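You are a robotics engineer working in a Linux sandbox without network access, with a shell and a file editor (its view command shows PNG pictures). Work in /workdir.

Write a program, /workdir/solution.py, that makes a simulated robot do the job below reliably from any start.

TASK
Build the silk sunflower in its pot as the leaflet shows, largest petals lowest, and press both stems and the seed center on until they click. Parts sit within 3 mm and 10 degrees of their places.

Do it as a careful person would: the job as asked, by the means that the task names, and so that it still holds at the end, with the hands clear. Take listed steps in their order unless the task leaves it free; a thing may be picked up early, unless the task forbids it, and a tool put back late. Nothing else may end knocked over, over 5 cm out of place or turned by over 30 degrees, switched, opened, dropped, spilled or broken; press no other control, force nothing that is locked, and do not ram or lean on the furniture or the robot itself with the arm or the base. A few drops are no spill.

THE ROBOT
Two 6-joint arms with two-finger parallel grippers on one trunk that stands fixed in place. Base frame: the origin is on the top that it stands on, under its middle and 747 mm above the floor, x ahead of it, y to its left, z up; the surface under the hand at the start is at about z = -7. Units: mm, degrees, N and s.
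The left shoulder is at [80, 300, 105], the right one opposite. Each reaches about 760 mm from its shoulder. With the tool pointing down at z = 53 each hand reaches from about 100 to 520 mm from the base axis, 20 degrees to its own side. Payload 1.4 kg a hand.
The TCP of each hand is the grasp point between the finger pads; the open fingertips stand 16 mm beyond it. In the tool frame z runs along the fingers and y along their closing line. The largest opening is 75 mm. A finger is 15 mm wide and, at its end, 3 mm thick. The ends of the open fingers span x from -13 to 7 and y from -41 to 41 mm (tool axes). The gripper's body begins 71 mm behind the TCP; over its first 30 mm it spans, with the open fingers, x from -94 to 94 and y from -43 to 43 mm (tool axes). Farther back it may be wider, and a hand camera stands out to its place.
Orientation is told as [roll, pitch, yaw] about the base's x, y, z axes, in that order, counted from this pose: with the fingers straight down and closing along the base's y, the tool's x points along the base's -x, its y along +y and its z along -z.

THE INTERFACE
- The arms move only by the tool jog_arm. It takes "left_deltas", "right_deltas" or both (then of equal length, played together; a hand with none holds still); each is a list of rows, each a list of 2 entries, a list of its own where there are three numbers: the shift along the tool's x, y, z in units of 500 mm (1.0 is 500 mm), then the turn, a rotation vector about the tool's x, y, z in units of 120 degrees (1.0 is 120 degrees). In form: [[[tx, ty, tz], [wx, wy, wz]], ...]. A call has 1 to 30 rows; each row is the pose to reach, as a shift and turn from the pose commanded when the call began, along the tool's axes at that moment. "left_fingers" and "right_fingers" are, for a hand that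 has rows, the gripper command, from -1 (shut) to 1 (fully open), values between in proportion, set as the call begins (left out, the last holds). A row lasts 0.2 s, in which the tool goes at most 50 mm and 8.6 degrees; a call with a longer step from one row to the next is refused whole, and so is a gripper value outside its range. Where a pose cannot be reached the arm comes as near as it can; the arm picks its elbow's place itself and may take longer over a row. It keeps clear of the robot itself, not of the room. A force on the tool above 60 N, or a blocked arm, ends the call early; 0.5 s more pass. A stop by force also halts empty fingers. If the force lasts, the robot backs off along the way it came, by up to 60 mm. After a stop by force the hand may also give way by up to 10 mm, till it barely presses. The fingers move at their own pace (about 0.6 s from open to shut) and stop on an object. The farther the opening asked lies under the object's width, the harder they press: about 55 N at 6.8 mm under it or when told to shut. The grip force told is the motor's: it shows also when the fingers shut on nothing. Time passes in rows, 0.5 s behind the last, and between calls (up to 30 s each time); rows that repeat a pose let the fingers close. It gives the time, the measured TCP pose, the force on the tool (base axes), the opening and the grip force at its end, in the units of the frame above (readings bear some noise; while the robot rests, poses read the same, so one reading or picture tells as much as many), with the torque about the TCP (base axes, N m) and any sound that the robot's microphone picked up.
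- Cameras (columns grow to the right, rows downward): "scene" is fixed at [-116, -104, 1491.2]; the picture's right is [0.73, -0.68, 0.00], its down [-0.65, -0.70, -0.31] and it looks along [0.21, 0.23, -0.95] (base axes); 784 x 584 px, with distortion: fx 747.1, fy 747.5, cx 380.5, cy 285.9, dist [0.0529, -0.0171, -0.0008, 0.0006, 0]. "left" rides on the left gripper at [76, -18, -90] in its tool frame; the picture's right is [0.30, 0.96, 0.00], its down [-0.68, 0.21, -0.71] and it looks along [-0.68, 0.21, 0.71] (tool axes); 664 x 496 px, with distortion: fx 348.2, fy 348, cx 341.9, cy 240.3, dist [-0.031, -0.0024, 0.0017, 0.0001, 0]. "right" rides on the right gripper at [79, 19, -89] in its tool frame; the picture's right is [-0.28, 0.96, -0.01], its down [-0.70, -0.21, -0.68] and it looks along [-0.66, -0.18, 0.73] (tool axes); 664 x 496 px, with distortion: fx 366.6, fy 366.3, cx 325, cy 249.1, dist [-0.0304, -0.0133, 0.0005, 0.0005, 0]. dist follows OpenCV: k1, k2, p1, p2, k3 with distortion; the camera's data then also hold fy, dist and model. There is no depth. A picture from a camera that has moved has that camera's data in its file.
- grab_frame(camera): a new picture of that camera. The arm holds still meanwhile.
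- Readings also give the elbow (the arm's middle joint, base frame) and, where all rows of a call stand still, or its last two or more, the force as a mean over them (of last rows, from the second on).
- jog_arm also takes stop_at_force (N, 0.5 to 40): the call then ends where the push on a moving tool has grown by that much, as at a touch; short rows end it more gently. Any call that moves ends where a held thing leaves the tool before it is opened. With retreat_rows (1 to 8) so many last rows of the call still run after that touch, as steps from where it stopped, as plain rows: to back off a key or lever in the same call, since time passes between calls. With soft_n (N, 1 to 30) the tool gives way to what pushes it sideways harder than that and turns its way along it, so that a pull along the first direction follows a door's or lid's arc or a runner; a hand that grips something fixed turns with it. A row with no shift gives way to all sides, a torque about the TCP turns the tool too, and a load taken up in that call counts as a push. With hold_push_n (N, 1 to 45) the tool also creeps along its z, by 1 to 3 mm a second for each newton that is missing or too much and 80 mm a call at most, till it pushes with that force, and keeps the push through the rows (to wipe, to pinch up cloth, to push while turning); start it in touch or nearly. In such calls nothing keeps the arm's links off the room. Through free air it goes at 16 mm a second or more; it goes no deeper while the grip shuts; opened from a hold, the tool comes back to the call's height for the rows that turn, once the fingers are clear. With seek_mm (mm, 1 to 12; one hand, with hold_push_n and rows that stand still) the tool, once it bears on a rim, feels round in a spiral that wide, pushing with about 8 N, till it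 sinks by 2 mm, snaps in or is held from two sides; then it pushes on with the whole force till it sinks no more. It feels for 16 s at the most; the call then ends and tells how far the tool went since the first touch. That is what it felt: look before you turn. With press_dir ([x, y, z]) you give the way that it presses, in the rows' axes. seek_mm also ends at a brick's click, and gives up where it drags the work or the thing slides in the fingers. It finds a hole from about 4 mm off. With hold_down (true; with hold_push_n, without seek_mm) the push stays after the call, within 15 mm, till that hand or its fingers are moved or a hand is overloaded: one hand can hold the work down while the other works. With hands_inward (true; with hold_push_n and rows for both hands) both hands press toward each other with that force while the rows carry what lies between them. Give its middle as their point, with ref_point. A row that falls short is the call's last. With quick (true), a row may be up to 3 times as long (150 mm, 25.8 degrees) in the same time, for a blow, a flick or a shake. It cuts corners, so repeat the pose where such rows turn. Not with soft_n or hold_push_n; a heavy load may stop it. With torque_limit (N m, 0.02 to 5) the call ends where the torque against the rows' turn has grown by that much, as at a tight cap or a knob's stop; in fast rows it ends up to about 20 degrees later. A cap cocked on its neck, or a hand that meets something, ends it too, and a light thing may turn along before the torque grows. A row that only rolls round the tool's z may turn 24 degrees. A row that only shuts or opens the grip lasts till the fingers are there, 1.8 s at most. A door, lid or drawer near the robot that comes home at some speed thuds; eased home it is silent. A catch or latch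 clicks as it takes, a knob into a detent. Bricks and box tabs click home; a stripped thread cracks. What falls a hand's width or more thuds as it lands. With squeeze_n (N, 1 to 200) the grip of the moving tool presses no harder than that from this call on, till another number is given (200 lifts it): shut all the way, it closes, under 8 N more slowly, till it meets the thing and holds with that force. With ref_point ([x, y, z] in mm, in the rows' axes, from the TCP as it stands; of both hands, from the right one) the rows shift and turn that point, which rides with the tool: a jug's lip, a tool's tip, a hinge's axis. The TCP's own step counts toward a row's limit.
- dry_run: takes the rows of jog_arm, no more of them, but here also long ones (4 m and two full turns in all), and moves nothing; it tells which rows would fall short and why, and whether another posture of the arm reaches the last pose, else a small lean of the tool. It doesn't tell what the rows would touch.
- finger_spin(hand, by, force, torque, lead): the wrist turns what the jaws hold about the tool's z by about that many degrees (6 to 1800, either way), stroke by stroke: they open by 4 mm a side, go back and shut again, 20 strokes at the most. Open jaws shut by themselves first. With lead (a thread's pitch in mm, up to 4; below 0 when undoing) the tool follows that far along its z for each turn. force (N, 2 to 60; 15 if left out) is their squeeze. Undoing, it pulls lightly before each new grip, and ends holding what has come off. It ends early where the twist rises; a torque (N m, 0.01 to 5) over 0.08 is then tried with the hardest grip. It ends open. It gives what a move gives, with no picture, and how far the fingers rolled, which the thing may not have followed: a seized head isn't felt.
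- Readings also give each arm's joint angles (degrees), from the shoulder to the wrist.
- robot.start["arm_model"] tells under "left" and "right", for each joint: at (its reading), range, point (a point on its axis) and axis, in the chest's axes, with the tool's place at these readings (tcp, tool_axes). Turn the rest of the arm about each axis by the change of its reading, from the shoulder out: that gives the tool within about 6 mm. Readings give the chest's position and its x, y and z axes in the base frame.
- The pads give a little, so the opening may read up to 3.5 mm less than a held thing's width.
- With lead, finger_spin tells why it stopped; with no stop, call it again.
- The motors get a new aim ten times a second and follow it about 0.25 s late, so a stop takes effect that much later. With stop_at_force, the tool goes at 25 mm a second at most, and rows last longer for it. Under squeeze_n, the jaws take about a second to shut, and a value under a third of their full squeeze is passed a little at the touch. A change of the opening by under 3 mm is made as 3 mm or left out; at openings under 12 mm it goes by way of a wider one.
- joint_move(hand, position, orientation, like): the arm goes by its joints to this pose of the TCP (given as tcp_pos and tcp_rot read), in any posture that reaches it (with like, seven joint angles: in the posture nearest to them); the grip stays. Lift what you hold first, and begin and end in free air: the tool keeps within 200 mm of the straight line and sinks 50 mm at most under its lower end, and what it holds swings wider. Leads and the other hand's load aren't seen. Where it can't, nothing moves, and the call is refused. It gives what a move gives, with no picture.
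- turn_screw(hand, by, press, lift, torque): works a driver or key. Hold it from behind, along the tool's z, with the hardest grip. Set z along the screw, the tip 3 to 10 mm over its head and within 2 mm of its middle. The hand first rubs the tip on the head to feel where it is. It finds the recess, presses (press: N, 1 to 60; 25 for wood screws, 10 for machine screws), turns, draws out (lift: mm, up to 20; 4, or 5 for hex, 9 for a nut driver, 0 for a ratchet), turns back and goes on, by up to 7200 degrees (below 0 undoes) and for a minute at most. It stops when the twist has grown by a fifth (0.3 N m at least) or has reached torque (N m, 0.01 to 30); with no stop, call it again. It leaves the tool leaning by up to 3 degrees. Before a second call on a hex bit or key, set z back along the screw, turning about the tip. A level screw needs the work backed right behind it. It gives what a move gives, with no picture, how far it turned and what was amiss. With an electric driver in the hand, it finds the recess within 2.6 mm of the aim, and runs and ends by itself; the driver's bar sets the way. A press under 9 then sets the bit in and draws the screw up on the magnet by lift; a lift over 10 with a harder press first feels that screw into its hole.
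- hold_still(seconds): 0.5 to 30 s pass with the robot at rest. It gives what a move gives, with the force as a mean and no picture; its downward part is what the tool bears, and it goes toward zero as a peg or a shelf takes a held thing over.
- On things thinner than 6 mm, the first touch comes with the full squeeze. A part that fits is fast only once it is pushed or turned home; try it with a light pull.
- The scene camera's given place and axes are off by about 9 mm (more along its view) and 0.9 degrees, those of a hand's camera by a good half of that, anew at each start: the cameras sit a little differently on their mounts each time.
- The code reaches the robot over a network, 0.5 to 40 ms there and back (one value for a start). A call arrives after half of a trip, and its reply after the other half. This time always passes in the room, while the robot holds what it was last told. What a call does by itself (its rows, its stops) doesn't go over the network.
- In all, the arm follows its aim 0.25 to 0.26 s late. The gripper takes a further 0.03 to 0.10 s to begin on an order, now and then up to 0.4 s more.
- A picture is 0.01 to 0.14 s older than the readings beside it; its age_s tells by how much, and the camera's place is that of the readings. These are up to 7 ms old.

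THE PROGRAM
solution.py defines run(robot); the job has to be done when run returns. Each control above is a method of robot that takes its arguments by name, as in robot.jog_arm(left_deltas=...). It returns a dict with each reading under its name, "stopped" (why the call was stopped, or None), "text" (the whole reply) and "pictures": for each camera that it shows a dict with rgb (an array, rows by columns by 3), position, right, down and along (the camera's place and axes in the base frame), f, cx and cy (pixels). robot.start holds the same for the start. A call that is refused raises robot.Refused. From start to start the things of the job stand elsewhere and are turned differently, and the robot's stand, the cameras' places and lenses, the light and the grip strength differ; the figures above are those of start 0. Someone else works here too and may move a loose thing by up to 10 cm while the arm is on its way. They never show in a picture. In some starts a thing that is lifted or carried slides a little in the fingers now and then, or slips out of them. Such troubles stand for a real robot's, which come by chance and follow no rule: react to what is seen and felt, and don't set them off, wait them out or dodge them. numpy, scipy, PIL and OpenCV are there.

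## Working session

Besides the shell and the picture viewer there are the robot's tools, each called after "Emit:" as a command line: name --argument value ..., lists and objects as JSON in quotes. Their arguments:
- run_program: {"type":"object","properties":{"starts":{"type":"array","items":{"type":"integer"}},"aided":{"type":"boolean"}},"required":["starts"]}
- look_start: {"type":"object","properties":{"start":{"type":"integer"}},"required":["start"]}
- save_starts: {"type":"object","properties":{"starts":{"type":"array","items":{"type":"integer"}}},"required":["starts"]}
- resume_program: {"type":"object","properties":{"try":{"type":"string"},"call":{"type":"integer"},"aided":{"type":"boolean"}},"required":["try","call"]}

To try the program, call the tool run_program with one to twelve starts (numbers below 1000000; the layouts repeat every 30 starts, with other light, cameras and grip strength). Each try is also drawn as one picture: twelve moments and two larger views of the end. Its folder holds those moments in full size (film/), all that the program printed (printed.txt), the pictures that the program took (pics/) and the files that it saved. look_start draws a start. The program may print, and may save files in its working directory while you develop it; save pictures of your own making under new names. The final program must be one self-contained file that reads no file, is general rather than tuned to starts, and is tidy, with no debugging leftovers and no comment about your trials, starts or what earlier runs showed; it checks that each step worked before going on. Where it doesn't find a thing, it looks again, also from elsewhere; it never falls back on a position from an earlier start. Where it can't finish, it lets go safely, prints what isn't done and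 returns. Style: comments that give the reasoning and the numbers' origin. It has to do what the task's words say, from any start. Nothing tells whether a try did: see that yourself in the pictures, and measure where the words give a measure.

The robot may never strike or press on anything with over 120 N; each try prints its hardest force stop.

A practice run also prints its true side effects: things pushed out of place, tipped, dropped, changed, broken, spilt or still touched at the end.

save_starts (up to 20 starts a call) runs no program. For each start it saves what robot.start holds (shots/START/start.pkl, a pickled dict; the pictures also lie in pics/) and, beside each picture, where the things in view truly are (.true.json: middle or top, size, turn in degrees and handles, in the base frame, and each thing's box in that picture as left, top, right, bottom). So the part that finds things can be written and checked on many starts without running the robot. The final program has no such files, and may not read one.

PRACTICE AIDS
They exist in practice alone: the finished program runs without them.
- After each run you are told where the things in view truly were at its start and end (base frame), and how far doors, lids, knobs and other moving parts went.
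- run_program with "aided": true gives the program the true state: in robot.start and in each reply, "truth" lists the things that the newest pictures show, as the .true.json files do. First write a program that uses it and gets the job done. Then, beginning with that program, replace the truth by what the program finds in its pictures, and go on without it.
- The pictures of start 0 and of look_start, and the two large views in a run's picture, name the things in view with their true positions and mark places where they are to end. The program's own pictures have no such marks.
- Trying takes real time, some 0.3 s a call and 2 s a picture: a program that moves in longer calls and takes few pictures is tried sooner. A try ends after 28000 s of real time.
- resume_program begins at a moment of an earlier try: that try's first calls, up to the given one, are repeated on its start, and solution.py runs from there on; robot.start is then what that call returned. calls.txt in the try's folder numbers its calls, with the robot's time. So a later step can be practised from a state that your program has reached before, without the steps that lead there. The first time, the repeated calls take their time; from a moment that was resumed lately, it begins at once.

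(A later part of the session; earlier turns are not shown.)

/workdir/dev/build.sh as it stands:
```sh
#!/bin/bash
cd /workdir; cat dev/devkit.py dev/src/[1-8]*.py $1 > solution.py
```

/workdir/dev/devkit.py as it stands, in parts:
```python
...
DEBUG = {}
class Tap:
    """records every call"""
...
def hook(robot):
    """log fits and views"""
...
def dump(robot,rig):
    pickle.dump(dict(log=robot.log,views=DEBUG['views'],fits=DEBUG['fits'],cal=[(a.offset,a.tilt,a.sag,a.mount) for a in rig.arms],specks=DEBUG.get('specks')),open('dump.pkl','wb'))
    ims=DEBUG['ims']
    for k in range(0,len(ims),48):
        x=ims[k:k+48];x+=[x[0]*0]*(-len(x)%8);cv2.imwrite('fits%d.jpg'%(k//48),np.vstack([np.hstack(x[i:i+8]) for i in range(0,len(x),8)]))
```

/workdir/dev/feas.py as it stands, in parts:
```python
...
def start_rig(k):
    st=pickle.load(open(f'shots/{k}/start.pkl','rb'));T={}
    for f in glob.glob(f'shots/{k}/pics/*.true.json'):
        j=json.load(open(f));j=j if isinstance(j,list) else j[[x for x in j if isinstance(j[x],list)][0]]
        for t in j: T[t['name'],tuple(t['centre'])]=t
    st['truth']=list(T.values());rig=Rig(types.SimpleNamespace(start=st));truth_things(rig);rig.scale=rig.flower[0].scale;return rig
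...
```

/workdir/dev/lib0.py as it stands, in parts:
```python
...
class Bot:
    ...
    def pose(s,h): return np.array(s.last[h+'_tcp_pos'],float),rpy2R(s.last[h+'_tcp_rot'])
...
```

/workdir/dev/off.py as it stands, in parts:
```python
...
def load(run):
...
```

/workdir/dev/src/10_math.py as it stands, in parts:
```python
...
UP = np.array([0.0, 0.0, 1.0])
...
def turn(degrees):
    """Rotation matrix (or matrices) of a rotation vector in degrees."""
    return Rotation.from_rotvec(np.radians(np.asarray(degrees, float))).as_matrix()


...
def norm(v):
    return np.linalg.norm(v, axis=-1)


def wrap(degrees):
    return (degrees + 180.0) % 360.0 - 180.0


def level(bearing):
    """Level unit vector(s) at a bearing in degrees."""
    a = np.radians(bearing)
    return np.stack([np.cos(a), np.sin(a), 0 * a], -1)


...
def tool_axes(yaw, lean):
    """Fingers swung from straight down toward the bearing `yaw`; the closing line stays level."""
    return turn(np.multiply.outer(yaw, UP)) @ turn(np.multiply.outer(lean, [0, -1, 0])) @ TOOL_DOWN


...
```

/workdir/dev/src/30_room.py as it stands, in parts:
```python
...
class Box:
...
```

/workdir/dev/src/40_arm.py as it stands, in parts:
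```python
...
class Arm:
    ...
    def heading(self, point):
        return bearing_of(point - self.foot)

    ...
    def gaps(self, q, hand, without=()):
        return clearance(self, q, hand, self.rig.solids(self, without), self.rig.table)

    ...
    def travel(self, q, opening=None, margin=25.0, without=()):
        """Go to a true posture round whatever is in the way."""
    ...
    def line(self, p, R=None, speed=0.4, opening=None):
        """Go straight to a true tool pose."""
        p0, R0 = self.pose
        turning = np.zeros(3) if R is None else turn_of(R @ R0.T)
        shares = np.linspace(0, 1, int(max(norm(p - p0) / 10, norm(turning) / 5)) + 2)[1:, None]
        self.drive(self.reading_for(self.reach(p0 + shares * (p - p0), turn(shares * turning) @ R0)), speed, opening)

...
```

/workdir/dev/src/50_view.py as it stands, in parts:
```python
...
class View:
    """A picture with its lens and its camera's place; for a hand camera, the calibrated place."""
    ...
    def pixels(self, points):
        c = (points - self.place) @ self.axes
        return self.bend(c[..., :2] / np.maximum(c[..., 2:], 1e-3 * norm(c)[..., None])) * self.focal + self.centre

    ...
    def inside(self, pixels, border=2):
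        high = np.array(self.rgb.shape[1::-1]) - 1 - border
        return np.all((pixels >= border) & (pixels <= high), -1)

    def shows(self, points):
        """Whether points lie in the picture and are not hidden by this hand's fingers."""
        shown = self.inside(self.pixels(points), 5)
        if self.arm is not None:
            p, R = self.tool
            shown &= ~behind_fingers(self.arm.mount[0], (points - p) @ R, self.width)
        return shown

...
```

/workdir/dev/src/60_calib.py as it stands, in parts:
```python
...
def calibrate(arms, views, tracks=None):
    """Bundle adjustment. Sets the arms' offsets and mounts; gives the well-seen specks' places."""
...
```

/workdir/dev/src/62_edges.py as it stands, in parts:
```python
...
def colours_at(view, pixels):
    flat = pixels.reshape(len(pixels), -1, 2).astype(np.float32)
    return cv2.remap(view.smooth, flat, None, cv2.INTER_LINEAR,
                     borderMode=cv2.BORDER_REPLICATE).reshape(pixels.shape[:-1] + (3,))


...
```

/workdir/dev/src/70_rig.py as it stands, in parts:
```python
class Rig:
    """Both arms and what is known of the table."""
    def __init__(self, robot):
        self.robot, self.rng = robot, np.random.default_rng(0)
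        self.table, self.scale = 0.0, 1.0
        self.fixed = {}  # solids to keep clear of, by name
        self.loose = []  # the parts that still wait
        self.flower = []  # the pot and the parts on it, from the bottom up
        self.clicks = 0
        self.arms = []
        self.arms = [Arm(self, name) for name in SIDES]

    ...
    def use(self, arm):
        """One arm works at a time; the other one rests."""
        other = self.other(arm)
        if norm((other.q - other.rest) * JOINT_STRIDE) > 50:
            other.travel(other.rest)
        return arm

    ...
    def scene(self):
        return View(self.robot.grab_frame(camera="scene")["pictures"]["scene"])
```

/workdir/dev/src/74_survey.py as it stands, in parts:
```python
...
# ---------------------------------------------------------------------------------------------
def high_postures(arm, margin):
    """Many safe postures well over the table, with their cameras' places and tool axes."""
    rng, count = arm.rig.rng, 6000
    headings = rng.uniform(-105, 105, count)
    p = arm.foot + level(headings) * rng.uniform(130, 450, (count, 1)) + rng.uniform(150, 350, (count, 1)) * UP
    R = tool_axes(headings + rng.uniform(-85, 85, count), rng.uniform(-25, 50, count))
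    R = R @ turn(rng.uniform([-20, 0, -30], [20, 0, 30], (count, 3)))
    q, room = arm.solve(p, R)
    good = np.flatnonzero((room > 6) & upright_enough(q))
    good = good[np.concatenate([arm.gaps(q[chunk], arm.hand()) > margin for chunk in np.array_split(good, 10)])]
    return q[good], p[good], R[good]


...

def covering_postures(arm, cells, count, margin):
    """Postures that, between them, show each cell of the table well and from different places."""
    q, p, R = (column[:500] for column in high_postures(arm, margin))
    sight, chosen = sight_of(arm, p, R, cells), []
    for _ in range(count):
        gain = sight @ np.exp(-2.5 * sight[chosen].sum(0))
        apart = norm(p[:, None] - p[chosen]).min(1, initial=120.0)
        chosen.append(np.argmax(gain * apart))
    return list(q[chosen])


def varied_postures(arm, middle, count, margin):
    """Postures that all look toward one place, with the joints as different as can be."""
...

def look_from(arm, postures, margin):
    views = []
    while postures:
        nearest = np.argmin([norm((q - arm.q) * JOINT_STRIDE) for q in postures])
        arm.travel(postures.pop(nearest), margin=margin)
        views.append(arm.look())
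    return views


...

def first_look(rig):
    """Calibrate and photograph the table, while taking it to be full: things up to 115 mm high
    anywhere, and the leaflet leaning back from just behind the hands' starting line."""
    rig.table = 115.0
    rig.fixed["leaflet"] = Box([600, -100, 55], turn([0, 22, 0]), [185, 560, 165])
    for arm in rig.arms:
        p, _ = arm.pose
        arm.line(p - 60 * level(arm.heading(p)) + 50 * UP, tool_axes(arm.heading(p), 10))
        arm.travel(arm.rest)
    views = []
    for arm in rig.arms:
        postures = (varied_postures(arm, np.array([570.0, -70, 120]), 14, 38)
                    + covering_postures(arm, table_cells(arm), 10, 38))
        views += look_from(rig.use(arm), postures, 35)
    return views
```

View /workdir/viz/a.jpg

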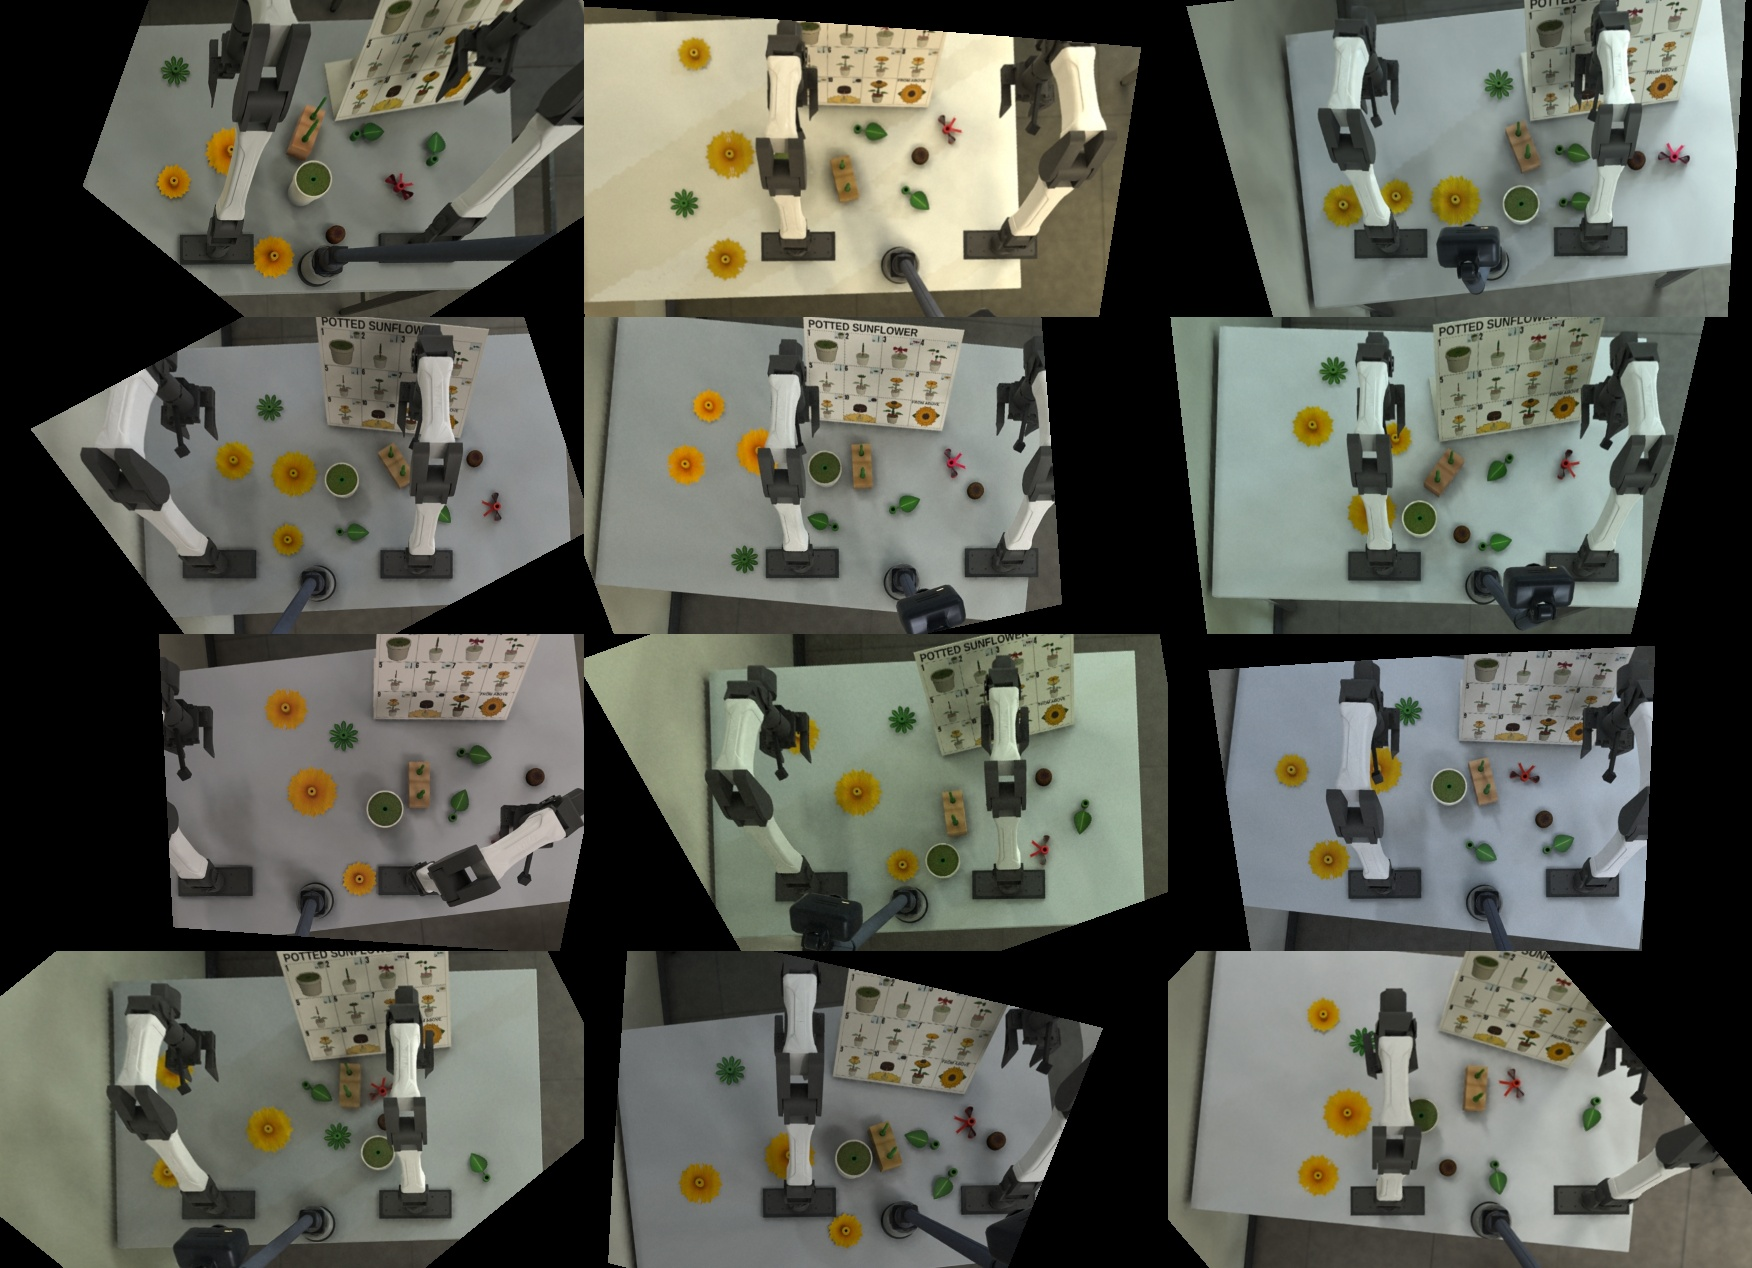

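```bash
cd /workdir; cat > dev/t.py <<'E'
exec(open('/workdir/dev/feas.py').read().split("if __name__")[0])
import collections
S=collections.defaultdict(list);W=[]
for k in range(40):
  st=pickle.load(open(f'shots/{k}/start.pkl','rb'))
  for cam in ('scene','left','right'):
    v=View(st['pictures'][cam])
    X,Y=np.meshgrid(np.arange(100,600,8.),np.arange(-350,600,8.));px=v.pixels(np.stack([X,Y,0*X],-1));c=colours_at(v,px)[v.inside(px)]
    c=c[c.sum(1)>np.median(c.sum(1))];w=np.median(c,0);W.append(w)
    j=json.load(open(f'shots/{k}/pics/000_{cam}.true.json'));j=j if isinstance(j,list) else j[[x for x in j if isinstance(j[x],list)][0]]
    for t in j:
        l,u,r,b=[max(int(x),0) for x in t['box']];c=(v.smooth[u:b,l:r]/w).reshape(-1,1,3).astype('f4')
        if len(c)<50: continue
        h=cv2.cvtColor(c,cv2.COLOR_RGB2HSV)[:,0];m=h[:,1]>.25
        if m.mean()<(.12 if 'bow' in t['name'] else .3): continue
        h=h[m];h[:,0]=wrap(h[:,0]);S[t['name'][:14],cam=='scene'].append(np.median(h,0))
print(np.percentile(W,[0,50,100],axis=0))
for n in sorted(S):
    a=np.array(S[n]);print(n,len(a),'H',np.percentile(a[:,0],[0,5,50,95,100]).round(),'S',np.percentile(a[:,1],[0,5,50,100]),'V',np.percentile(a[:,2],[0,50,100]))
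E
python dev/t.py 2>&1 | tail -32
```

```text
Traceback (most recent call last):
  File "/workdir/dev/t.py", line 12, in <module>
    l,u,r,b=[max(int(x),0) for x in t['box']];c=(v.smooth[u:b,l:r]/w).reshape(-1,1,3).astype('f4')
                                    ~^^^^^^^
KeyError: 'box'
```

```bash
cd /workdir; python -c "
import json;j=json.load(open('shots/0/pics/000_scene.true.json'));print(str(j)[:500])"; sed -i "s/t\['box'\]/t[[x for x in t if 'box' in x or 'pix' in x][0]]/" dev/t.py; python dev/t.py 2>&1 | tail -32
```

```text
{'time_s': 0.0, 'things': [{'name': 'weighted cream planter', 'centre': [311.0, 184.0, 25.0], 'size': [97.0, 97.0, 65.0], 'yaw': 102.0, 'tilt': 0, 'foot_top_z': [-7.0, 58.0], 'box': [413, 254, 461, 303]}, {'name': 'red bow collar', 'centre': [172.0, 135.0, 0.0], 'size': [84.0, 52.0, 15.0], 'yaw': 174.0, 'tilt': 0, 'foot_top_z': [-7.0, 7.0], 'box': [385, 329, 426, 367]}, {'name': 'silk leaf', 'centre': [395.0, 7.0, 0.0], 'size': [100.0, 53.0, 15.0], 'yaw': 168.0, 'tilt': 0, 'foot_top_z': [-7.0, 7
Traceback (most recent call last):
  File "/workdir/dev/t.py", line 12, in <module>
    l,u,r,b=[max(int(x),0) for x in t[[x for x in t if 'box' in x or 'pix' in x][0]]];c=(v.smooth[u:b,l:r]/w).reshape(-1,1,3).astype('f4')
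                                      ~~~~~~~~~~~~~~~~~~~~~~~~~~~~~~~~~~~~~~~~~~^^^
IndexError: list index out of range
```

```bash
cd /workdir; sed -i "s/    for t in j:/    for t in [t for t in j if 'box' in t]:/" dev/t.py; python dev/t.py 2>&1 | tail -32
```

```text
[[ 93.19  96.16  89.58]
 [135.95 142.82 136.33]
 [231.84 232.06 222.33]]
('brown seed cen', False) 15 H [14. 17. 22. 28. 30.] S [0.48 0.49 0.54 0.62] V [0.09 0.36 0.48]
('brown seed cen', True) 39 H [17. 18. 26. 32. 33.] S [0.42 0.43 0.52 0.66] V [0.24 0.34 0.47]
('green calyx', False) 29 H [ 99. 101. 108. 115. 117.] S [0.38 0.38 0.53 0.69] V [0.4  0.54 0.66]
('green calyx', True) 36 H [ 99. 101. 106. 115. 118.] S [0.39 0.41 0.51 0.6 ] V [0.41 0.51 0.66]
('large petal ri', False) 22 H [37. 38. 44. 48. 50.] S [0.88 0.89 0.94 1.  ] V [0.77 1.06 1.37]
('large petal ri', True) 39 H [35. 37. 43. 47. 48.] S [0.49 0.86 0.97 0.99] V [0.73 0.98 1.41]
('long lower ste', False) 3 H [ 58.  61.  91. 103. 105.] S [0.51 0.52 0.54 0.58] V [0.44 0.47 0.6 ]
('long lower ste', True) 40 H [ 57.  60.  73. 102. 104.] S [0.45 0.47 0.52 0.64] V [0.41 0.55 0.66]
('middle petal r', False) 15 H [37. 37. 43. 47. 48.] S [0.88 0.89 0.97 1.  ] V [0.85 1.11 1.37]
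('middle petal r', True) 40 H [35. 37. 43. 47. 48.] S [0.45 0.79 0.96 0.99] V [0.72 1.04 1.31]
('red bow collar', False) 21 H [-14. -13.  -1.   3.   7.] S [0.33 0.46 0.72 0.85] V [0.43 0.73 1.08]
('red bow collar', True) 38 H [-14. -13.  -1.   6.   7.] S [0.3  0.47 0.57 0.77] V [0.56 0.73 1.02]
('silk leaf', False) 26 H [100. 103. 112. 127. 129.] S [0.41 0.45 0.5  0.65] V [0.32 0.56 0.74]
('silk leaf', True) 76 H [ 99. 101. 107. 116. 122.] S [0.39 0.45 0.51 0.66] V [0.37 0.53 0.73]
('small petal ri', False) 23 H [38. 39. 43. 48. 48.] S [0.66 0.84 0.98 1.  ] V [0.86 1.11 1.37]
('small petal ri', True) 39 H [36. 38. 43. 47. 49.] S [0.46 0.86 0.96 0.99] V [0.76 1.04 1.36]
('stem block', False) 17 H [24. 25. 32. 36. 37.] S [0.35 0.36 0.47 0.53] V [0.49 0.76 0.91]
('stem block', True) 40 H [25. 26. 32. 37. 38.] S [0.41 0.42 0.51 0.6 ] V [0.58 0.81 1.03]
('thick upper st', False) 9 H [38. 39. 86. 98. 99.] S [0.44 0.45 0.57 0.69] V [0.34 0.55 0.88]
('thick upper st', True) 40 H [50. 54. 68. 97. 99.] S [0.45 0.46 0.52 0.65] V [0.37 0.52 0.64]
('weighted cream', False) 5 H [67. 68. 71. 74. 74.] S [0.46 0.46 0.47 0.62] V [0.42 0.49 0.53]
('weighted cream', True) 39 H [67. 69. 73. 78. 79.] S [0.43 0.45 0.52 0.63] V [0.32 0.49 0.66]
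```

```bash
cd /workdir; python - <<'E'
f='dev/src/74_survey.py';s=open(f).read()
a=s.index("def first_look(")
s=s[:a]+'''def first_look(rig):
    """Take the pictures for the calibration, and scene pictures with the arms in different places.

    Nothing is known yet, so the table counts as full: things up to 115 mm high anywhere, and the
    leaflet leaning back from about the hands' starting line.
    """
    rig.headroom = 115.0
    rig.fixed["leaflet"] = Box([600, -100, 55], turn([0, 22, 0]), [185, 560, 165])
    views, scenes = [], [rig.scene()]
    for arm in rig.arms:
        p, _ = arm.pose
        arm.line(p - 60 * level(arm.heading(p)) + 50 * UP, tool_axes(arm.heading(p), 10))
        arm.travel(arm.rest)
    for arm in rig.arms:
        scenes.append(rig.scene())
        views += look_from(rig.use(arm), varied_postures(arm, np.array([570.0, -70, 120]), 16))
    return views, scenes + [rig.scene()]


'''
s=s.replace("def high_postures(arm, margin):","def high_postures(arm):").replace("> margin for chunk","> 38 for chunk").replace("count, margin):","count):").replace("high_postures(arm, margin)","high_postures(arm)").replace("def look_from(arm, postures, margin):","def look_from(arm, postures):").replace("margin=margin)","margin=35)")
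open(f,'w').write(s)
f='dev/src/70_rig.py';s=open(f).read()
s=s.replace('''        self.fixed = {}''','''        self.headroom = 0.0  # how high over the table the arms stay while things on it are unknown
        self.fixed = {}''');open(f,'w').write(s)
f='dev/src/40_arm.py';s=open(f).read()
s=s.replace("self.rig.table)","self.rig.table + self.rig.headroom)");open(f,'w').write(s)
E
cat > dev/e7.py <<'E'
def run(robot):
    np.set_printoptions(suppress=True,precision=2,linewidth=200)
    robot=Tap(robot);hook(robot); rig=Rig(robot)
    try:
        t=time.process_time();views,scenes=first_look(rig)
        DEBUG['specks']=calibrate(rig.arms,views); print(DEBUG['x'][:,12:14].round(2).ravel(),np.median(DEBUG['err']),time.process_time()-t)
    except Exception: traceback.print_exc(limit=-3)
    finally: dump(robot,rig)
E
dev/build.sh dev/e7.py
```

```text
(no output)
```

Emit:
run_program --starts '[3,6,8,19,24,26,28,2]' --aided true

```text
start 3: the program ran to its end; ended at 108 s after 73 calls; force stops 0; side effects: none; picture: runs/019_start3/film.png
truly, at the start (base frame, mm): weighted cream planter middle [201.0, -193.0, 26.0], turned -14.0 degrees; red bow collar middle [415.0, -194.0, 1.0], turned 114.0 degrees; silk leaf middle [401.0, -2.0, 1.0], turned -120.0 degrees; silk leaf middle [171.0, -494.0, 1.0], turned 30.0 degrees; green calyx middle [266.0, -63.0, -3.0], turned -80.0 degrees; large petal ring middle [288.0, 146.0, -2.0], turned -63.0 degrees; middle petal ring middle [473.0, 438.0, -1.0], turned 175.0 degrees; small petal ring middle [158.0, 452.0, -2.0], turned -148.0 degrees; long lower stem middle [382.0, -102.0, 46.0], turned 100.0 degrees; thick upper stem middle [447.0, -104.0, 43.0], turned 40.0 degrees; brown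 seed center middle [308.0, -209.0, 3.0], turned 56.0 degrees; stem block middle [415.0, -103.0, 10.0], turned -92.0 degrees; leaflet middle [616.0, -186.0, 129.0], turned -85.0 degrees
truly, at the end (base frame, mm): weighted cream planter middle [201.0, -193.0, 26.0], turned -14.0 degrees; red bow collar middle [415.0, -194.0, 1.0], turned 114.0 degrees; silk leaf middle [401.0, -2.0, 1.0], turned -120.0 degrees; silk leaf middle [171.0, -494.0, 1.0], turned 30.0 degrees; green calyx middle [266.0, -63.0, -3.0], turned -80.0 degrees; large petal ring middle [288.0, 146.0, -2.0], turned -63.0 degrees; middle petal ring middle [473.0, 438.0, -1.0], turned 175.0 degrees; small petal ring middle [158.0, 452.0, -2.0], turned -148.0 degrees; long lower stem middle [382.0, -102.0, 46.0], turned 100.0 degrees; thick upper stem middle [447.0, -104.0, 43.0], turned 40.0 degrees; brown seed center middle [308.0, -209.0, 3.0], turned 56.0 degrees; leaflet middle [616.0, -186.0, 129.0], turned -85.0 degrees; stem block middle [415.0, -103.0, 10.0], turned -92.0 degrees
[ 0.16  0.16 -0.29 -0.16] 0.5319720809444943 11.820630974

start 6: the program ran to its end; ended at 106 s after 73 calls; force stops 0; side effects: none; picture: runs/019_start6/film.png
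truly, at the start (base frame, mm): weighted cream planter middle [168.0, 143.0, 27.0], turned 92.0 degrees; red bow collar middle [289.0, -201.0, 0.0], turned -174.0 degrees; silk leaf middle [107.0, -138.0, 0.0], turned 144.0 degrees; silk leaf middle [240.0, -71.0, 0.0], turned 69.0 degrees; green calyx middle [460.0, 501.0, -4.0], turned 136.0 degrees; large petal ring middle [200.0, 326.0, -3.0], turned -82.0 degrees; middle petal ring middle [121.0, 596.0, -2.0], turned -93.0 degrees; small petal ring middle [-29.0, 161.0, -3.0], turned -105.0 degrees; long lower stem middle [184.0, 33.0, 47.0], turned -57.0 degrees; thick upper stem middle [251.0, 54.0, 45.0], turned -76.0 degrees; brown seed center middle [234.0, -295.0, 2.0], turned 156.0 degrees; leaflet middle [498.0, -18.0, 118.0], turned -98.0 degrees; stem block middle [218.0, 44.0, 10.0], turned -73.0 degrees
truly, at the end (base frame, mm): weighted cream planter middle [168.0, 143.0, 27.0], turned 92.0 degrees; red bow collar middle [289.0, -201.0, 0.0], turned -174.0 degrees; silk leaf middle [107.0, -138.0, 0.0], turned 144.0 degrees; silk leaf middle [240.0, -71.0, 0.0], turned 69.0 degrees; green calyx middle [460.0, 501.0, -4.0], turned 136.0 degrees; large petal ring middle [200.0, 326.0, -3.0], turned -82.0 degrees; middle petal ring middle [121.0, 596.0, -2.0], turned -93.0 degrees; small petal ring middle [-29.0, 161.0, -3.0], turned -105.0 degrees; long lower stem middle [184.0, 33.0, 47.0], turned -57.0 degrees; thick upper stem middle [251.0, 54.0, 45.0], turned -76.0 degrees; brown seed center middle [234.0, -295.0, 2.0], turned 156.0 degrees; stem block middle [218.0, 44.0, 10.0], turned -73.0 degrees; leaflet middle [498.0, -18.0, 118.0], turned -98.0 degrees
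[ 0.08  0.23  0.29 -0.23] 0.42030840243123463 11.572014521

start 8: the program ran to its end; ended at 103 s after 73 calls; force stops 0; side effects: none; picture: runs/019_start8/film.png
truly, at the start (base frame, mm): weighted cream planter middle [150.0, -92.0, 33.0], turned -107.0 degrees; red bow collar middle [317.0, -547.0, 6.0], turned 81.0 degrees; silk leaf middle [174.0, -259.0, 6.0], turned -89.0 degrees; silk leaf middle [319.0, -248.0, 6.0], turned -103.0 degrees; green calyx middle [526.0, -29.0, 2.0], turned 75.0 degrees; large petal ring middle [185.0, 103.0, 3.0], turned -92.0 degrees; middle petal ring middle [173.0, 437.0, 4.0], turned 69.0 degrees; small petal ring middle [197.0, 280.0, 3.0], turned 69.0 degrees; long lower stem middle [300.0, -112.0, 53.0], turned 72.0 degrees; thick upper stem middle [365.0, -86.0, 51.0], turned -74.0 degrees; brown seed center middle [294.0, -435.0, 8.0], turned -55.0 degrees; leaflet middle [545.0, -329.0, 139.0], turned -83.0 degrees; stem block middle [332.0, -99.0, 16.0], turned -68.0 degrees
truly, at the end (base frame, mm): weighted cream planter middle [150.0, -92.0, 33.0], turned -107.0 degrees; red bow collar middle [317.0, -547.0, 6.0], turned 81.0 degrees; silk leaf middle [174.0, -259.0, 6.0], turned -89.0 degrees; silk leaf middle [319.0, -248.0, 6.0], turned -103.0 degrees; green calyx middle [526.0, -29.0, 2.0], turned 75.0 degrees; large petal ring middle [185.0, 103.0, 3.0], turned -92.0 degrees; middle petal ring middle [173.0, 437.0, 4.0], turned 69.0 degrees; small petal ring middle [197.0, 280.0, 3.0], turned 69.0 degrees; long lower stem middle [300.0, -112.0, 53.0], turned 72.0 degrees; thick upper stem middle [365.0, -86.0, 51.0], turned -74.0 degrees; brown seed center middle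 [294.0, -435.0, 8.0], turned -55.0 degrees; stem block middle [332.0, -99.0, 16.0], turned -68.0 degrees; leaflet middle [545.0, -329.0, 139.0], turned -83.0 degrees
[-0.59  0.23 -0.26 -0.23] 0.4141841542827201 11.566483568

start 19: the program ran to its end; ended at 104 s after 73 calls; force stops 0; side effects: none; picture: runs/019_start19/film.png
truly, at the start (base frame, mm): weighted cream planter middle [226.0, -13.0, 24.0], turned 173.0 degrees; red bow collar middle [187.0, -362.0, -1.0], turned -139.0 degrees; silk leaf middle [326.0, -8.0, -1.0], turned 90.0 degrees; silk leaf middle [333.0, -278.0, -1.0], turned 3.0 degrees; green calyx middle [628.0, 184.0, -5.0], turned 164.0 degrees; large petal ring middle [325.0, 165.0, -3.0], turned -80.0 degrees; middle petal ring middle [547.0, 485.0, -3.0], turned -179.0 degrees; small petal ring middle [507.0, 183.0, -4.0], turned 44.0 degrees; long lower stem middle [315.0, -138.0, 44.0], turned 33.0 degrees; thick upper stem middle [365.0, -97.0, 41.0], turned 36.0 degrees; brown seed center middle [372.0, -420.0, 1.0], turned -129.0 degrees; leaflet middle [603.0, -226.0, 124.0], turned -77.0 degrees; stem block middle [340.0, -117.0, 8.0], turned -51.0 degrees
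truly, at the end (base frame, mm): weighted cream planter middle [226.0, -13.0, 24.0], turned 173.0 degrees; red bow collar middle [187.0, -362.0, -1.0], turned -139.0 degrees; silk leaf middle [326.0, -8.0, -1.0], turned 90.0 degrees; silk leaf middle [333.0, -278.0, -1.0], turned 3.0 degrees; green calyx middle [628.0, 184.0, -5.0], turned 164.0 degrees; large petal ring middle [325.0, 165.0, -3.0], turned -80.0 degrees; middle petal ring middle [547.0, 485.0, -3.0], turned -179.0 degrees; small petal ring middle [507.0, 183.0, -4.0], turned 44.0 degrees; long lower stem middle [315.0, -138.0, 44.0], turned 33.0 degrees; thick upper stem middle [365.0, -97.0, 41.0], turned 36.0 degrees; brown seed center middle [372.0, -420.0, 1.0], turned -129.0 degrees; stem block middle [340.0, -117.0, 8.0], turned -51.0 degrees
[-0.26  0.09  0.03 -0.09] 0.4161014456631695 10.229793084

start 24: the program ran to its end; ended at 5 s after 3 calls; force stops 0; side effects: none; picture: runs/019_start24/film.png
truly, at the start (base frame, mm): weighted cream planter middle [263.0, -206.0, 26.0], turned 26.0 degrees; red bow collar middle [187.0, -576.0, 0.0], turned -45.0 degrees; silk leaf middle [283.0, -429.0, 0.0], turned -25.0 degrees; silk leaf middle [434.0, -478.0, 0.0], turned -98.0 degrees; green calyx middle [492.0, -87.0, -4.0], turned 72.0 degrees; large petal ring middle [325.0, 8.0, -3.0], turned -100.0 degrees; middle petal ring middle [573.0, 84.0, -2.0], turned -95.0 degrees; small petal ring middle [64.0, -132.0, -3.0], turned 38.0 degrees; long lower stem middle [306.0, -308.0, 47.0], turned 26.0 degrees; thick upper stem middle [375.0, -308.0, 45.0], turned 127.0 degrees; brown seed center middle [366.0, -658.0, 2.0], turned -9.0 degrees; stem block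 middle [340.0, -308.0, 10.0], turned -90.0 degrees
truly, at the end (base frame, mm): weighted cream planter middle [263.0, -206.0, 26.0], turned 26.0 degrees; red bow collar middle [187.0, -576.0, 0.0], turned -45.0 degrees; silk leaf middle [283.0, -429.0, 0.0], turned -25.0 degrees; silk leaf middle [434.0, -478.0, 0.0], turned -98.0 degrees; green calyx middle [492.0, -87.0, -4.0], turned 72.0 degrees; large petal ring middle [325.0, 8.0, -3.0], turned -100.0 degrees; middle petal ring middle [573.0, 84.0, -2.0], turned -95.0 degrees; small petal ring middle [64.0, -132.0, -3.0], turned 38.0 degrees; long lower stem middle [306.0, -308.0, 47.0], turned 26.0 degrees; thick upper stem middle [375.0, -308.0, 45.0], turned 127.0 degrees; brown seed center middle [366.0, -658.0, 2.0], turned -9.0 degrees; stem block middle [340.0, -308.0, 10.0], turned -90.0 degrees
   [3] ['the left forearm leant on something, up to 47 N', 'hardest press of base, trunk or arm so far: 35 N', 'stops so far: 1', 'stopped in row 12 (left hand): the arm was blocked (forearm on something outside); the commanded pose is now the measured one']
Traceback (most recent call last):
  File "solution.py", line 475, in travel
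    self.drive([self.reading_for(q) for q in path], 1.0 if self.held is None else 0.7, opening)
    ~~~~~~~~~~^^^^^^^^^^^^^^^^^^^^^^^^^^^^^^^^^^^^^^^^^^^^^^^^^^^^^^^^^^^^^^^^^^^^^^^^^^^^^^^^^
  File "solution.py", line 469, in drive
    self.send(poses[first:first + 30], opening if first == 0 else None)
    ~~~~~~~~~^^^^^^^^^^^^^^^^^^^^^^^^^^^^^^^^^^^^^^^^^^^^^^^^^^^^^^^^^^
  File "solution.py", line 451, in send
    raise Trouble("the %s arm fell short (%s)" % (self.name, reply["stopped"] or "out of reach"))
<run_path>.Trouble: the left arm fell short (stopped in row 12 (left hand): the arm was blocked (forearm on something outside); the commanded pose is now the measured one)

start 26: the program ran to its end; ended at 107 s after 73 calls; force stops 0; side effects: none; picture: runs/019_start26/film.png
truly, at the start (base frame, mm): weighted cream planter middle [118.0, -110.0, 29.0], turned 142.0 degrees; red bow collar middle [162.0, -391.0, 3.0], turned 172.0 degrees; silk leaf middle [257.0, -522.0, 3.0], turned 170.0 degrees; silk leaf middle [314.0, -281.0, 3.0], turned 106.0 degrees; green calyx middle [561.0, 19.0, 0.0], turned 47.0 degrees; large petal ring middle [343.0, 156.0, 1.0], turned -90.0 degrees; middle petal ring middle [522.0, 333.0, 2.0], turned -17.0 degrees; small petal ring middle [121.0, 20.0, 1.0], turned 6.0 degrees; long lower stem middle [236.0, -144.0, 49.0], turned 23.0 degrees; thick upper stem middle [302.0, -136.0, 46.0], turned 57.0 degrees; brown seed center middle [379.0, -406.0, 6.0], turned 23.0 degrees; leaflet middle [585.0, -279.0, 125.0], turned -77.0 degrees; stem block middle [269.0, -140.0, 13.0], turned -83.0 degrees
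truly, at the end (base frame, mm): weighted cream planter middle [118.0, -110.0, 29.0], turned 142.0 degrees; red bow collar middle [162.0, -391.0, 3.0], turned 172.0 degrees; silk leaf middle [257.0, -522.0, 3.0], turned 170.0 degrees; silk leaf middle [314.0, -281.0, 3.0], turned 106.0 degrees; green calyx middle [561.0, 19.0, 0.0], turned 47.0 degrees; large petal ring middle [343.0, 156.0, 1.0], turned -90.0 degrees; middle petal ring middle [522.0, 333.0, 2.0], turned -17.0 degrees; small petal ring middle [121.0, 20.0, 1.0], turned 6.0 degrees; long lower stem middle [236.0, -144.0, 49.0], turned 23.0 degrees; thick upper stem middle [302.0, -136.0, 46.0], turned 57.0 degrees; brown seed center middle [379.0, -406.0, 6.0], turned 23.0 degrees; stem block middle [269.0, -140.0, 13.0], turned -83.0 degrees
[-0.27 -0.09 -0.34  0.09] 0.37010124081883794 10.396187106

start 28: the program ran to its end; ended at 109 s after 73 calls; force stops 0; side effects: none; picture: runs/019_start28/film.png
truly, at the start (base frame, mm): weighted cream planter middle [293.0, 108.0, 32.0], turned -71.0 degrees; red bow collar middle [393.0, -160.0, 6.0], turned 33.0 degrees; silk leaf middle [361.0, -349.0, 6.0], turned -152.0 degrees; silk leaf middle [137.0, -53.0, 6.0], turned -84.0 degrees; green calyx middle [491.0, 270.0, 2.0], turned 4.0 degrees; large petal ring middle [332.0, 289.0, 3.0], turned -112.0 degrees; middle petal ring middle [632.0, 301.0, 4.0], turned 83.0 degrees; small petal ring middle [425.0, 612.0, 3.0], turned 31.0 degrees; long lower stem middle [338.0, -6.0, 53.0], turned -175.0 degrees; thick upper stem middle [407.0, -4.0, 50.0], turned -3.0 degrees; brown seed center middle [260.0, -149.0, 8.0], turned 44.0 degrees; leaflet middle [591.0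, -119.0, 132.0], turned -84.0 degrees; stem block middle [373.0, -5.0, 15.0], turned -89.0 degrees
truly, at the end (base frame, mm): weighted cream planter middle [293.0, 108.0, 32.0], turned -71.0 degrees; red bow collar middle [393.0, -160.0, 6.0], turned 33.0 degrees; silk leaf middle [361.0, -349.0, 6.0], turned -152.0 degrees; silk leaf middle [137.0, -53.0, 6.0], turned -84.0 degrees; green calyx middle [491.0, 270.0, 2.0], turned 4.0 degrees; large petal ring middle [332.0, 289.0, 3.0], turned -112.0 degrees; middle petal ring middle [632.0, 301.0, 4.0], turned 83.0 degrees; small petal ring middle [425.0, 612.0, 3.0], turned 31.0 degrees; long lower stem middle [338.0, -6.0, 53.0], turned -175.0 degrees; thick upper stem middle [407.0, -4.0, 50.0], turned -3.0 degrees; brown seed center middle [260.0, -149.0, 8.0], turned 44.0 degrees; stem block middle [373.0, -5.0, 15.0], turned -89.0 degrees; leaflet middle [591.0, -119.0, 132.0], turned -84.0 degrees
[-0.63 -0.02 -0.62  0.03] 0.49981528063646163 10.906226103

start 2: the program ran to its end; ended at 105 s after 73 calls; force stops 0; side effects: none; picture: runs/019_start2/film.png
truly, at the start (base frame, mm): weighted cream planter middle [228.0, 43.0, 25.0], turned -175.0 degrees; red bow collar middle [251.0, -258.0, -2.0], turned 46.0 degrees; silk leaf middle [358.0, -356.0, -2.0], turned -13.0 degrees; silk leaf middle [403.0, -158.0, -2.0], turned -79.0 degrees; green calyx middle [600.0, 417.0, -5.0], turned -99.0 degrees; large petal ring middle [354.0, 253.0, -4.0], turned -85.0 degrees; middle petal ring middle [36.0, 129.0, -3.0], turned -54.0 degrees; small petal ring middle [263.0, 425.0, -4.0], turned 97.0 degrees; long lower stem middle [364.0, 48.0, 45.0], turned -121.0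 degrees; thick upper stem middle [428.0, 24.0, 43.0], turned -17.0 degrees; brown seed center middle [98.0, -55.0, 1.0], turned -100.0 degrees; leaflet middle [561.0, -238.0, 113.0], turned -81.0 degrees; stem block middle [396.0, 36.0, 8.0], turned -110.0 degrees
truly, at the end (base frame, mm): weighted cream planter middle [228.0, 43.0, 25.0], turned -175.0 degrees; red bow collar middle [251.0, -258.0, -2.0], turned 46.0 degrees; silk leaf middle [358.0, -356.0, -2.0], turned -13.0 degrees; silk leaf middle [403.0, -158.0, -2.0], turned -79.0 degrees; green calyx middle [600.0, 417.0, -5.0], turned -99.0 degrees; large petal ring middle [354.0, 253.0, -4.0], turned -85.0 degrees; middle petal ring middle [36.0, 129.0, -3.0], turned -54.0 degrees; small petal ring middle [263.0, 425.0, -4.0], turned 97.0 degrees; long lower stem middle [364.0, 48.0, 45.0], turned -121.0 degrees; thick upper stem middle [428.0, 24.0, 43.0], turned -17.0 degrees; brown seed center middle [98.0, -55.0, 1.0], turned -100.0 degrees; leaflet middle [561.0, -238.0, 113.0], turned -81.0 degrees; stem block middle [396.0, 36.0, 8.0], turned -110.0 degrees
[-0.16 -0.16 -0.32  0.16] 0.4475570033234131 12.171094733
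```

```bash
cd /workdir; cat runs/019_start24/calls.txt | cut -c1-200; python - <<'E'
import cv2,numpy as np,pickle
f=cv2.imread('runs/019_start24/film.png');f=f[-400:]
a=np.hstack([cv2.resize(cv2.imread('shots/24/pics/000_%s.png'%c),(640,480)) for c in ('left','scene')]);a[:,:640]=a[::-1,639::-1]
cv2.imwrite('viz/a.jpg',np.vstack([f,a]))
d=pickle.load(open('runs/019_start24/dump.pkl','rb'));print(d['log'][-1][2]['text'][:900])
E
```

```text
1 0.1 s grab_frame
2 2.4 s jog_arm
3 5.2 s jog_arm
t: 5.2
left_tcp_pos: [278.2, 398.3, 216.8]
left_tcp_rot: [-15.0, -24.9, 27.7]
left_force: [0.8, -3.5, -3.4]
left_ft_torque: [0.0, -0.1, -0.07]
left_gripper_width: 74.9
left_grasp_force: 0.0
left_joint angles: [-35.4, -15.6, 0.0, 98.4, 74.4, 71.8, -7.4]
left_elbow: [17.9, 271.1, 358.9]
right_tcp_pos: [161.6, -541.5, 124.8]
right_tcp_rot: [-0.6, 0.0, -0.3]
right_force: [-0.1, -0.6, 0.0]
right_ft_torque: [-0.03, 0.03, -0.01]
right_gripper_width: 74.9
right_grasp_force: 0.1
right_joint angles: [-58.8, 1.7, 0.0, 102.9, 74.9, 90.3, -58.5]
right_elbow: [75.0, -323.9, 369.2]
left joints allow a turn about the tool's z of: [120.0, -130.0]
the left forearm leant on something, up to 47 N
chest position: [-0.2, 0.2, 105.0]
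chest axes: [[1.0, 0.0002, 0.0], [-0.0002, 1.0, 0.0001], [0.0, -0.0001, 1.0]]
hardest press of base, trunk or arm so far: 35 N
stops so far: 1
stopped in row 12 (left hand): the a
```

View /workdir/viz/a.jpg

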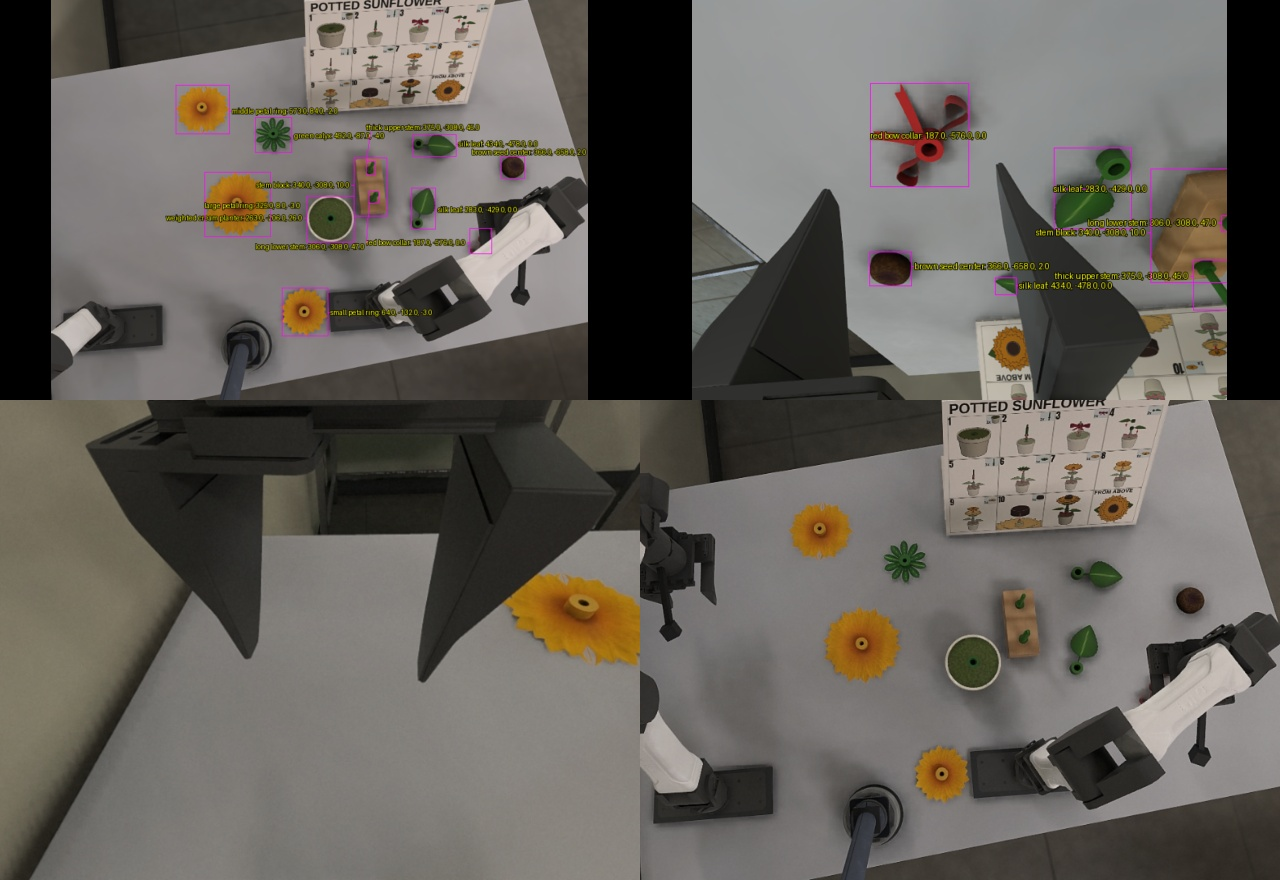

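```bash
cd /workdir; cat > dev/t.py <<'E'
exec(open('/workdir/dev/feas.py').read().split("if __name__")[0])
ims=[]
for k in range(40):
    rig=start_rig(k);v=View(rig.robot.start['pictures']['scene']);st=rig.robot.start
    for a in rig.arms:
        if norm(a.pose[0]-[397,295*a.side,118])>20: print(k,a.name,a.pose[0].round(),st[a.name+'_tcp_rot'])
    X,Y=np.meshgrid(np.arange(900,-200,-7.),np.arange(1200,-1100,-7.),indexing='ij');P=np.stack([X,Y,0*X-5],-1)
    im=(colours_at(v,v.pixels(P))*v.inside(v.pixels(P))[...,None])
    for a in rig.arms:
        u=View(st['pictures'][a.name],a);m=u.shows(P)&(im.sum(2)==0);im[m]=colours_at(u,u.pixels(P))[m]
    im=np.ascontiguousarray(im[...,::-1]).astype('u1')
    pts=[(t.p[0],t.p[1]+t.kind.reach) for t in rig.loose]+[(60,402)]
    for i,x in enumerate(X[:,0]): y=max(b-.09*abs(x-a) for a,b in pts);im[i,int((1200-y)/7)]=(255,0,255)
    cv2.putText(im,str(k),(2,14),0,.5,(0,0,255));ims.append(im)
cv2.imwrite('viz/a.jpg',np.vstack([np.hstack(ims[i:i+5]) for i in range(0,40,5)]))
E
python dev/t.py
```

```text
13 left [203. 519. 116.] [0.0, 0.2, 0.2]
24 right [ 159. -541.  125.] [-0.6, 0.0, -0.4]
```

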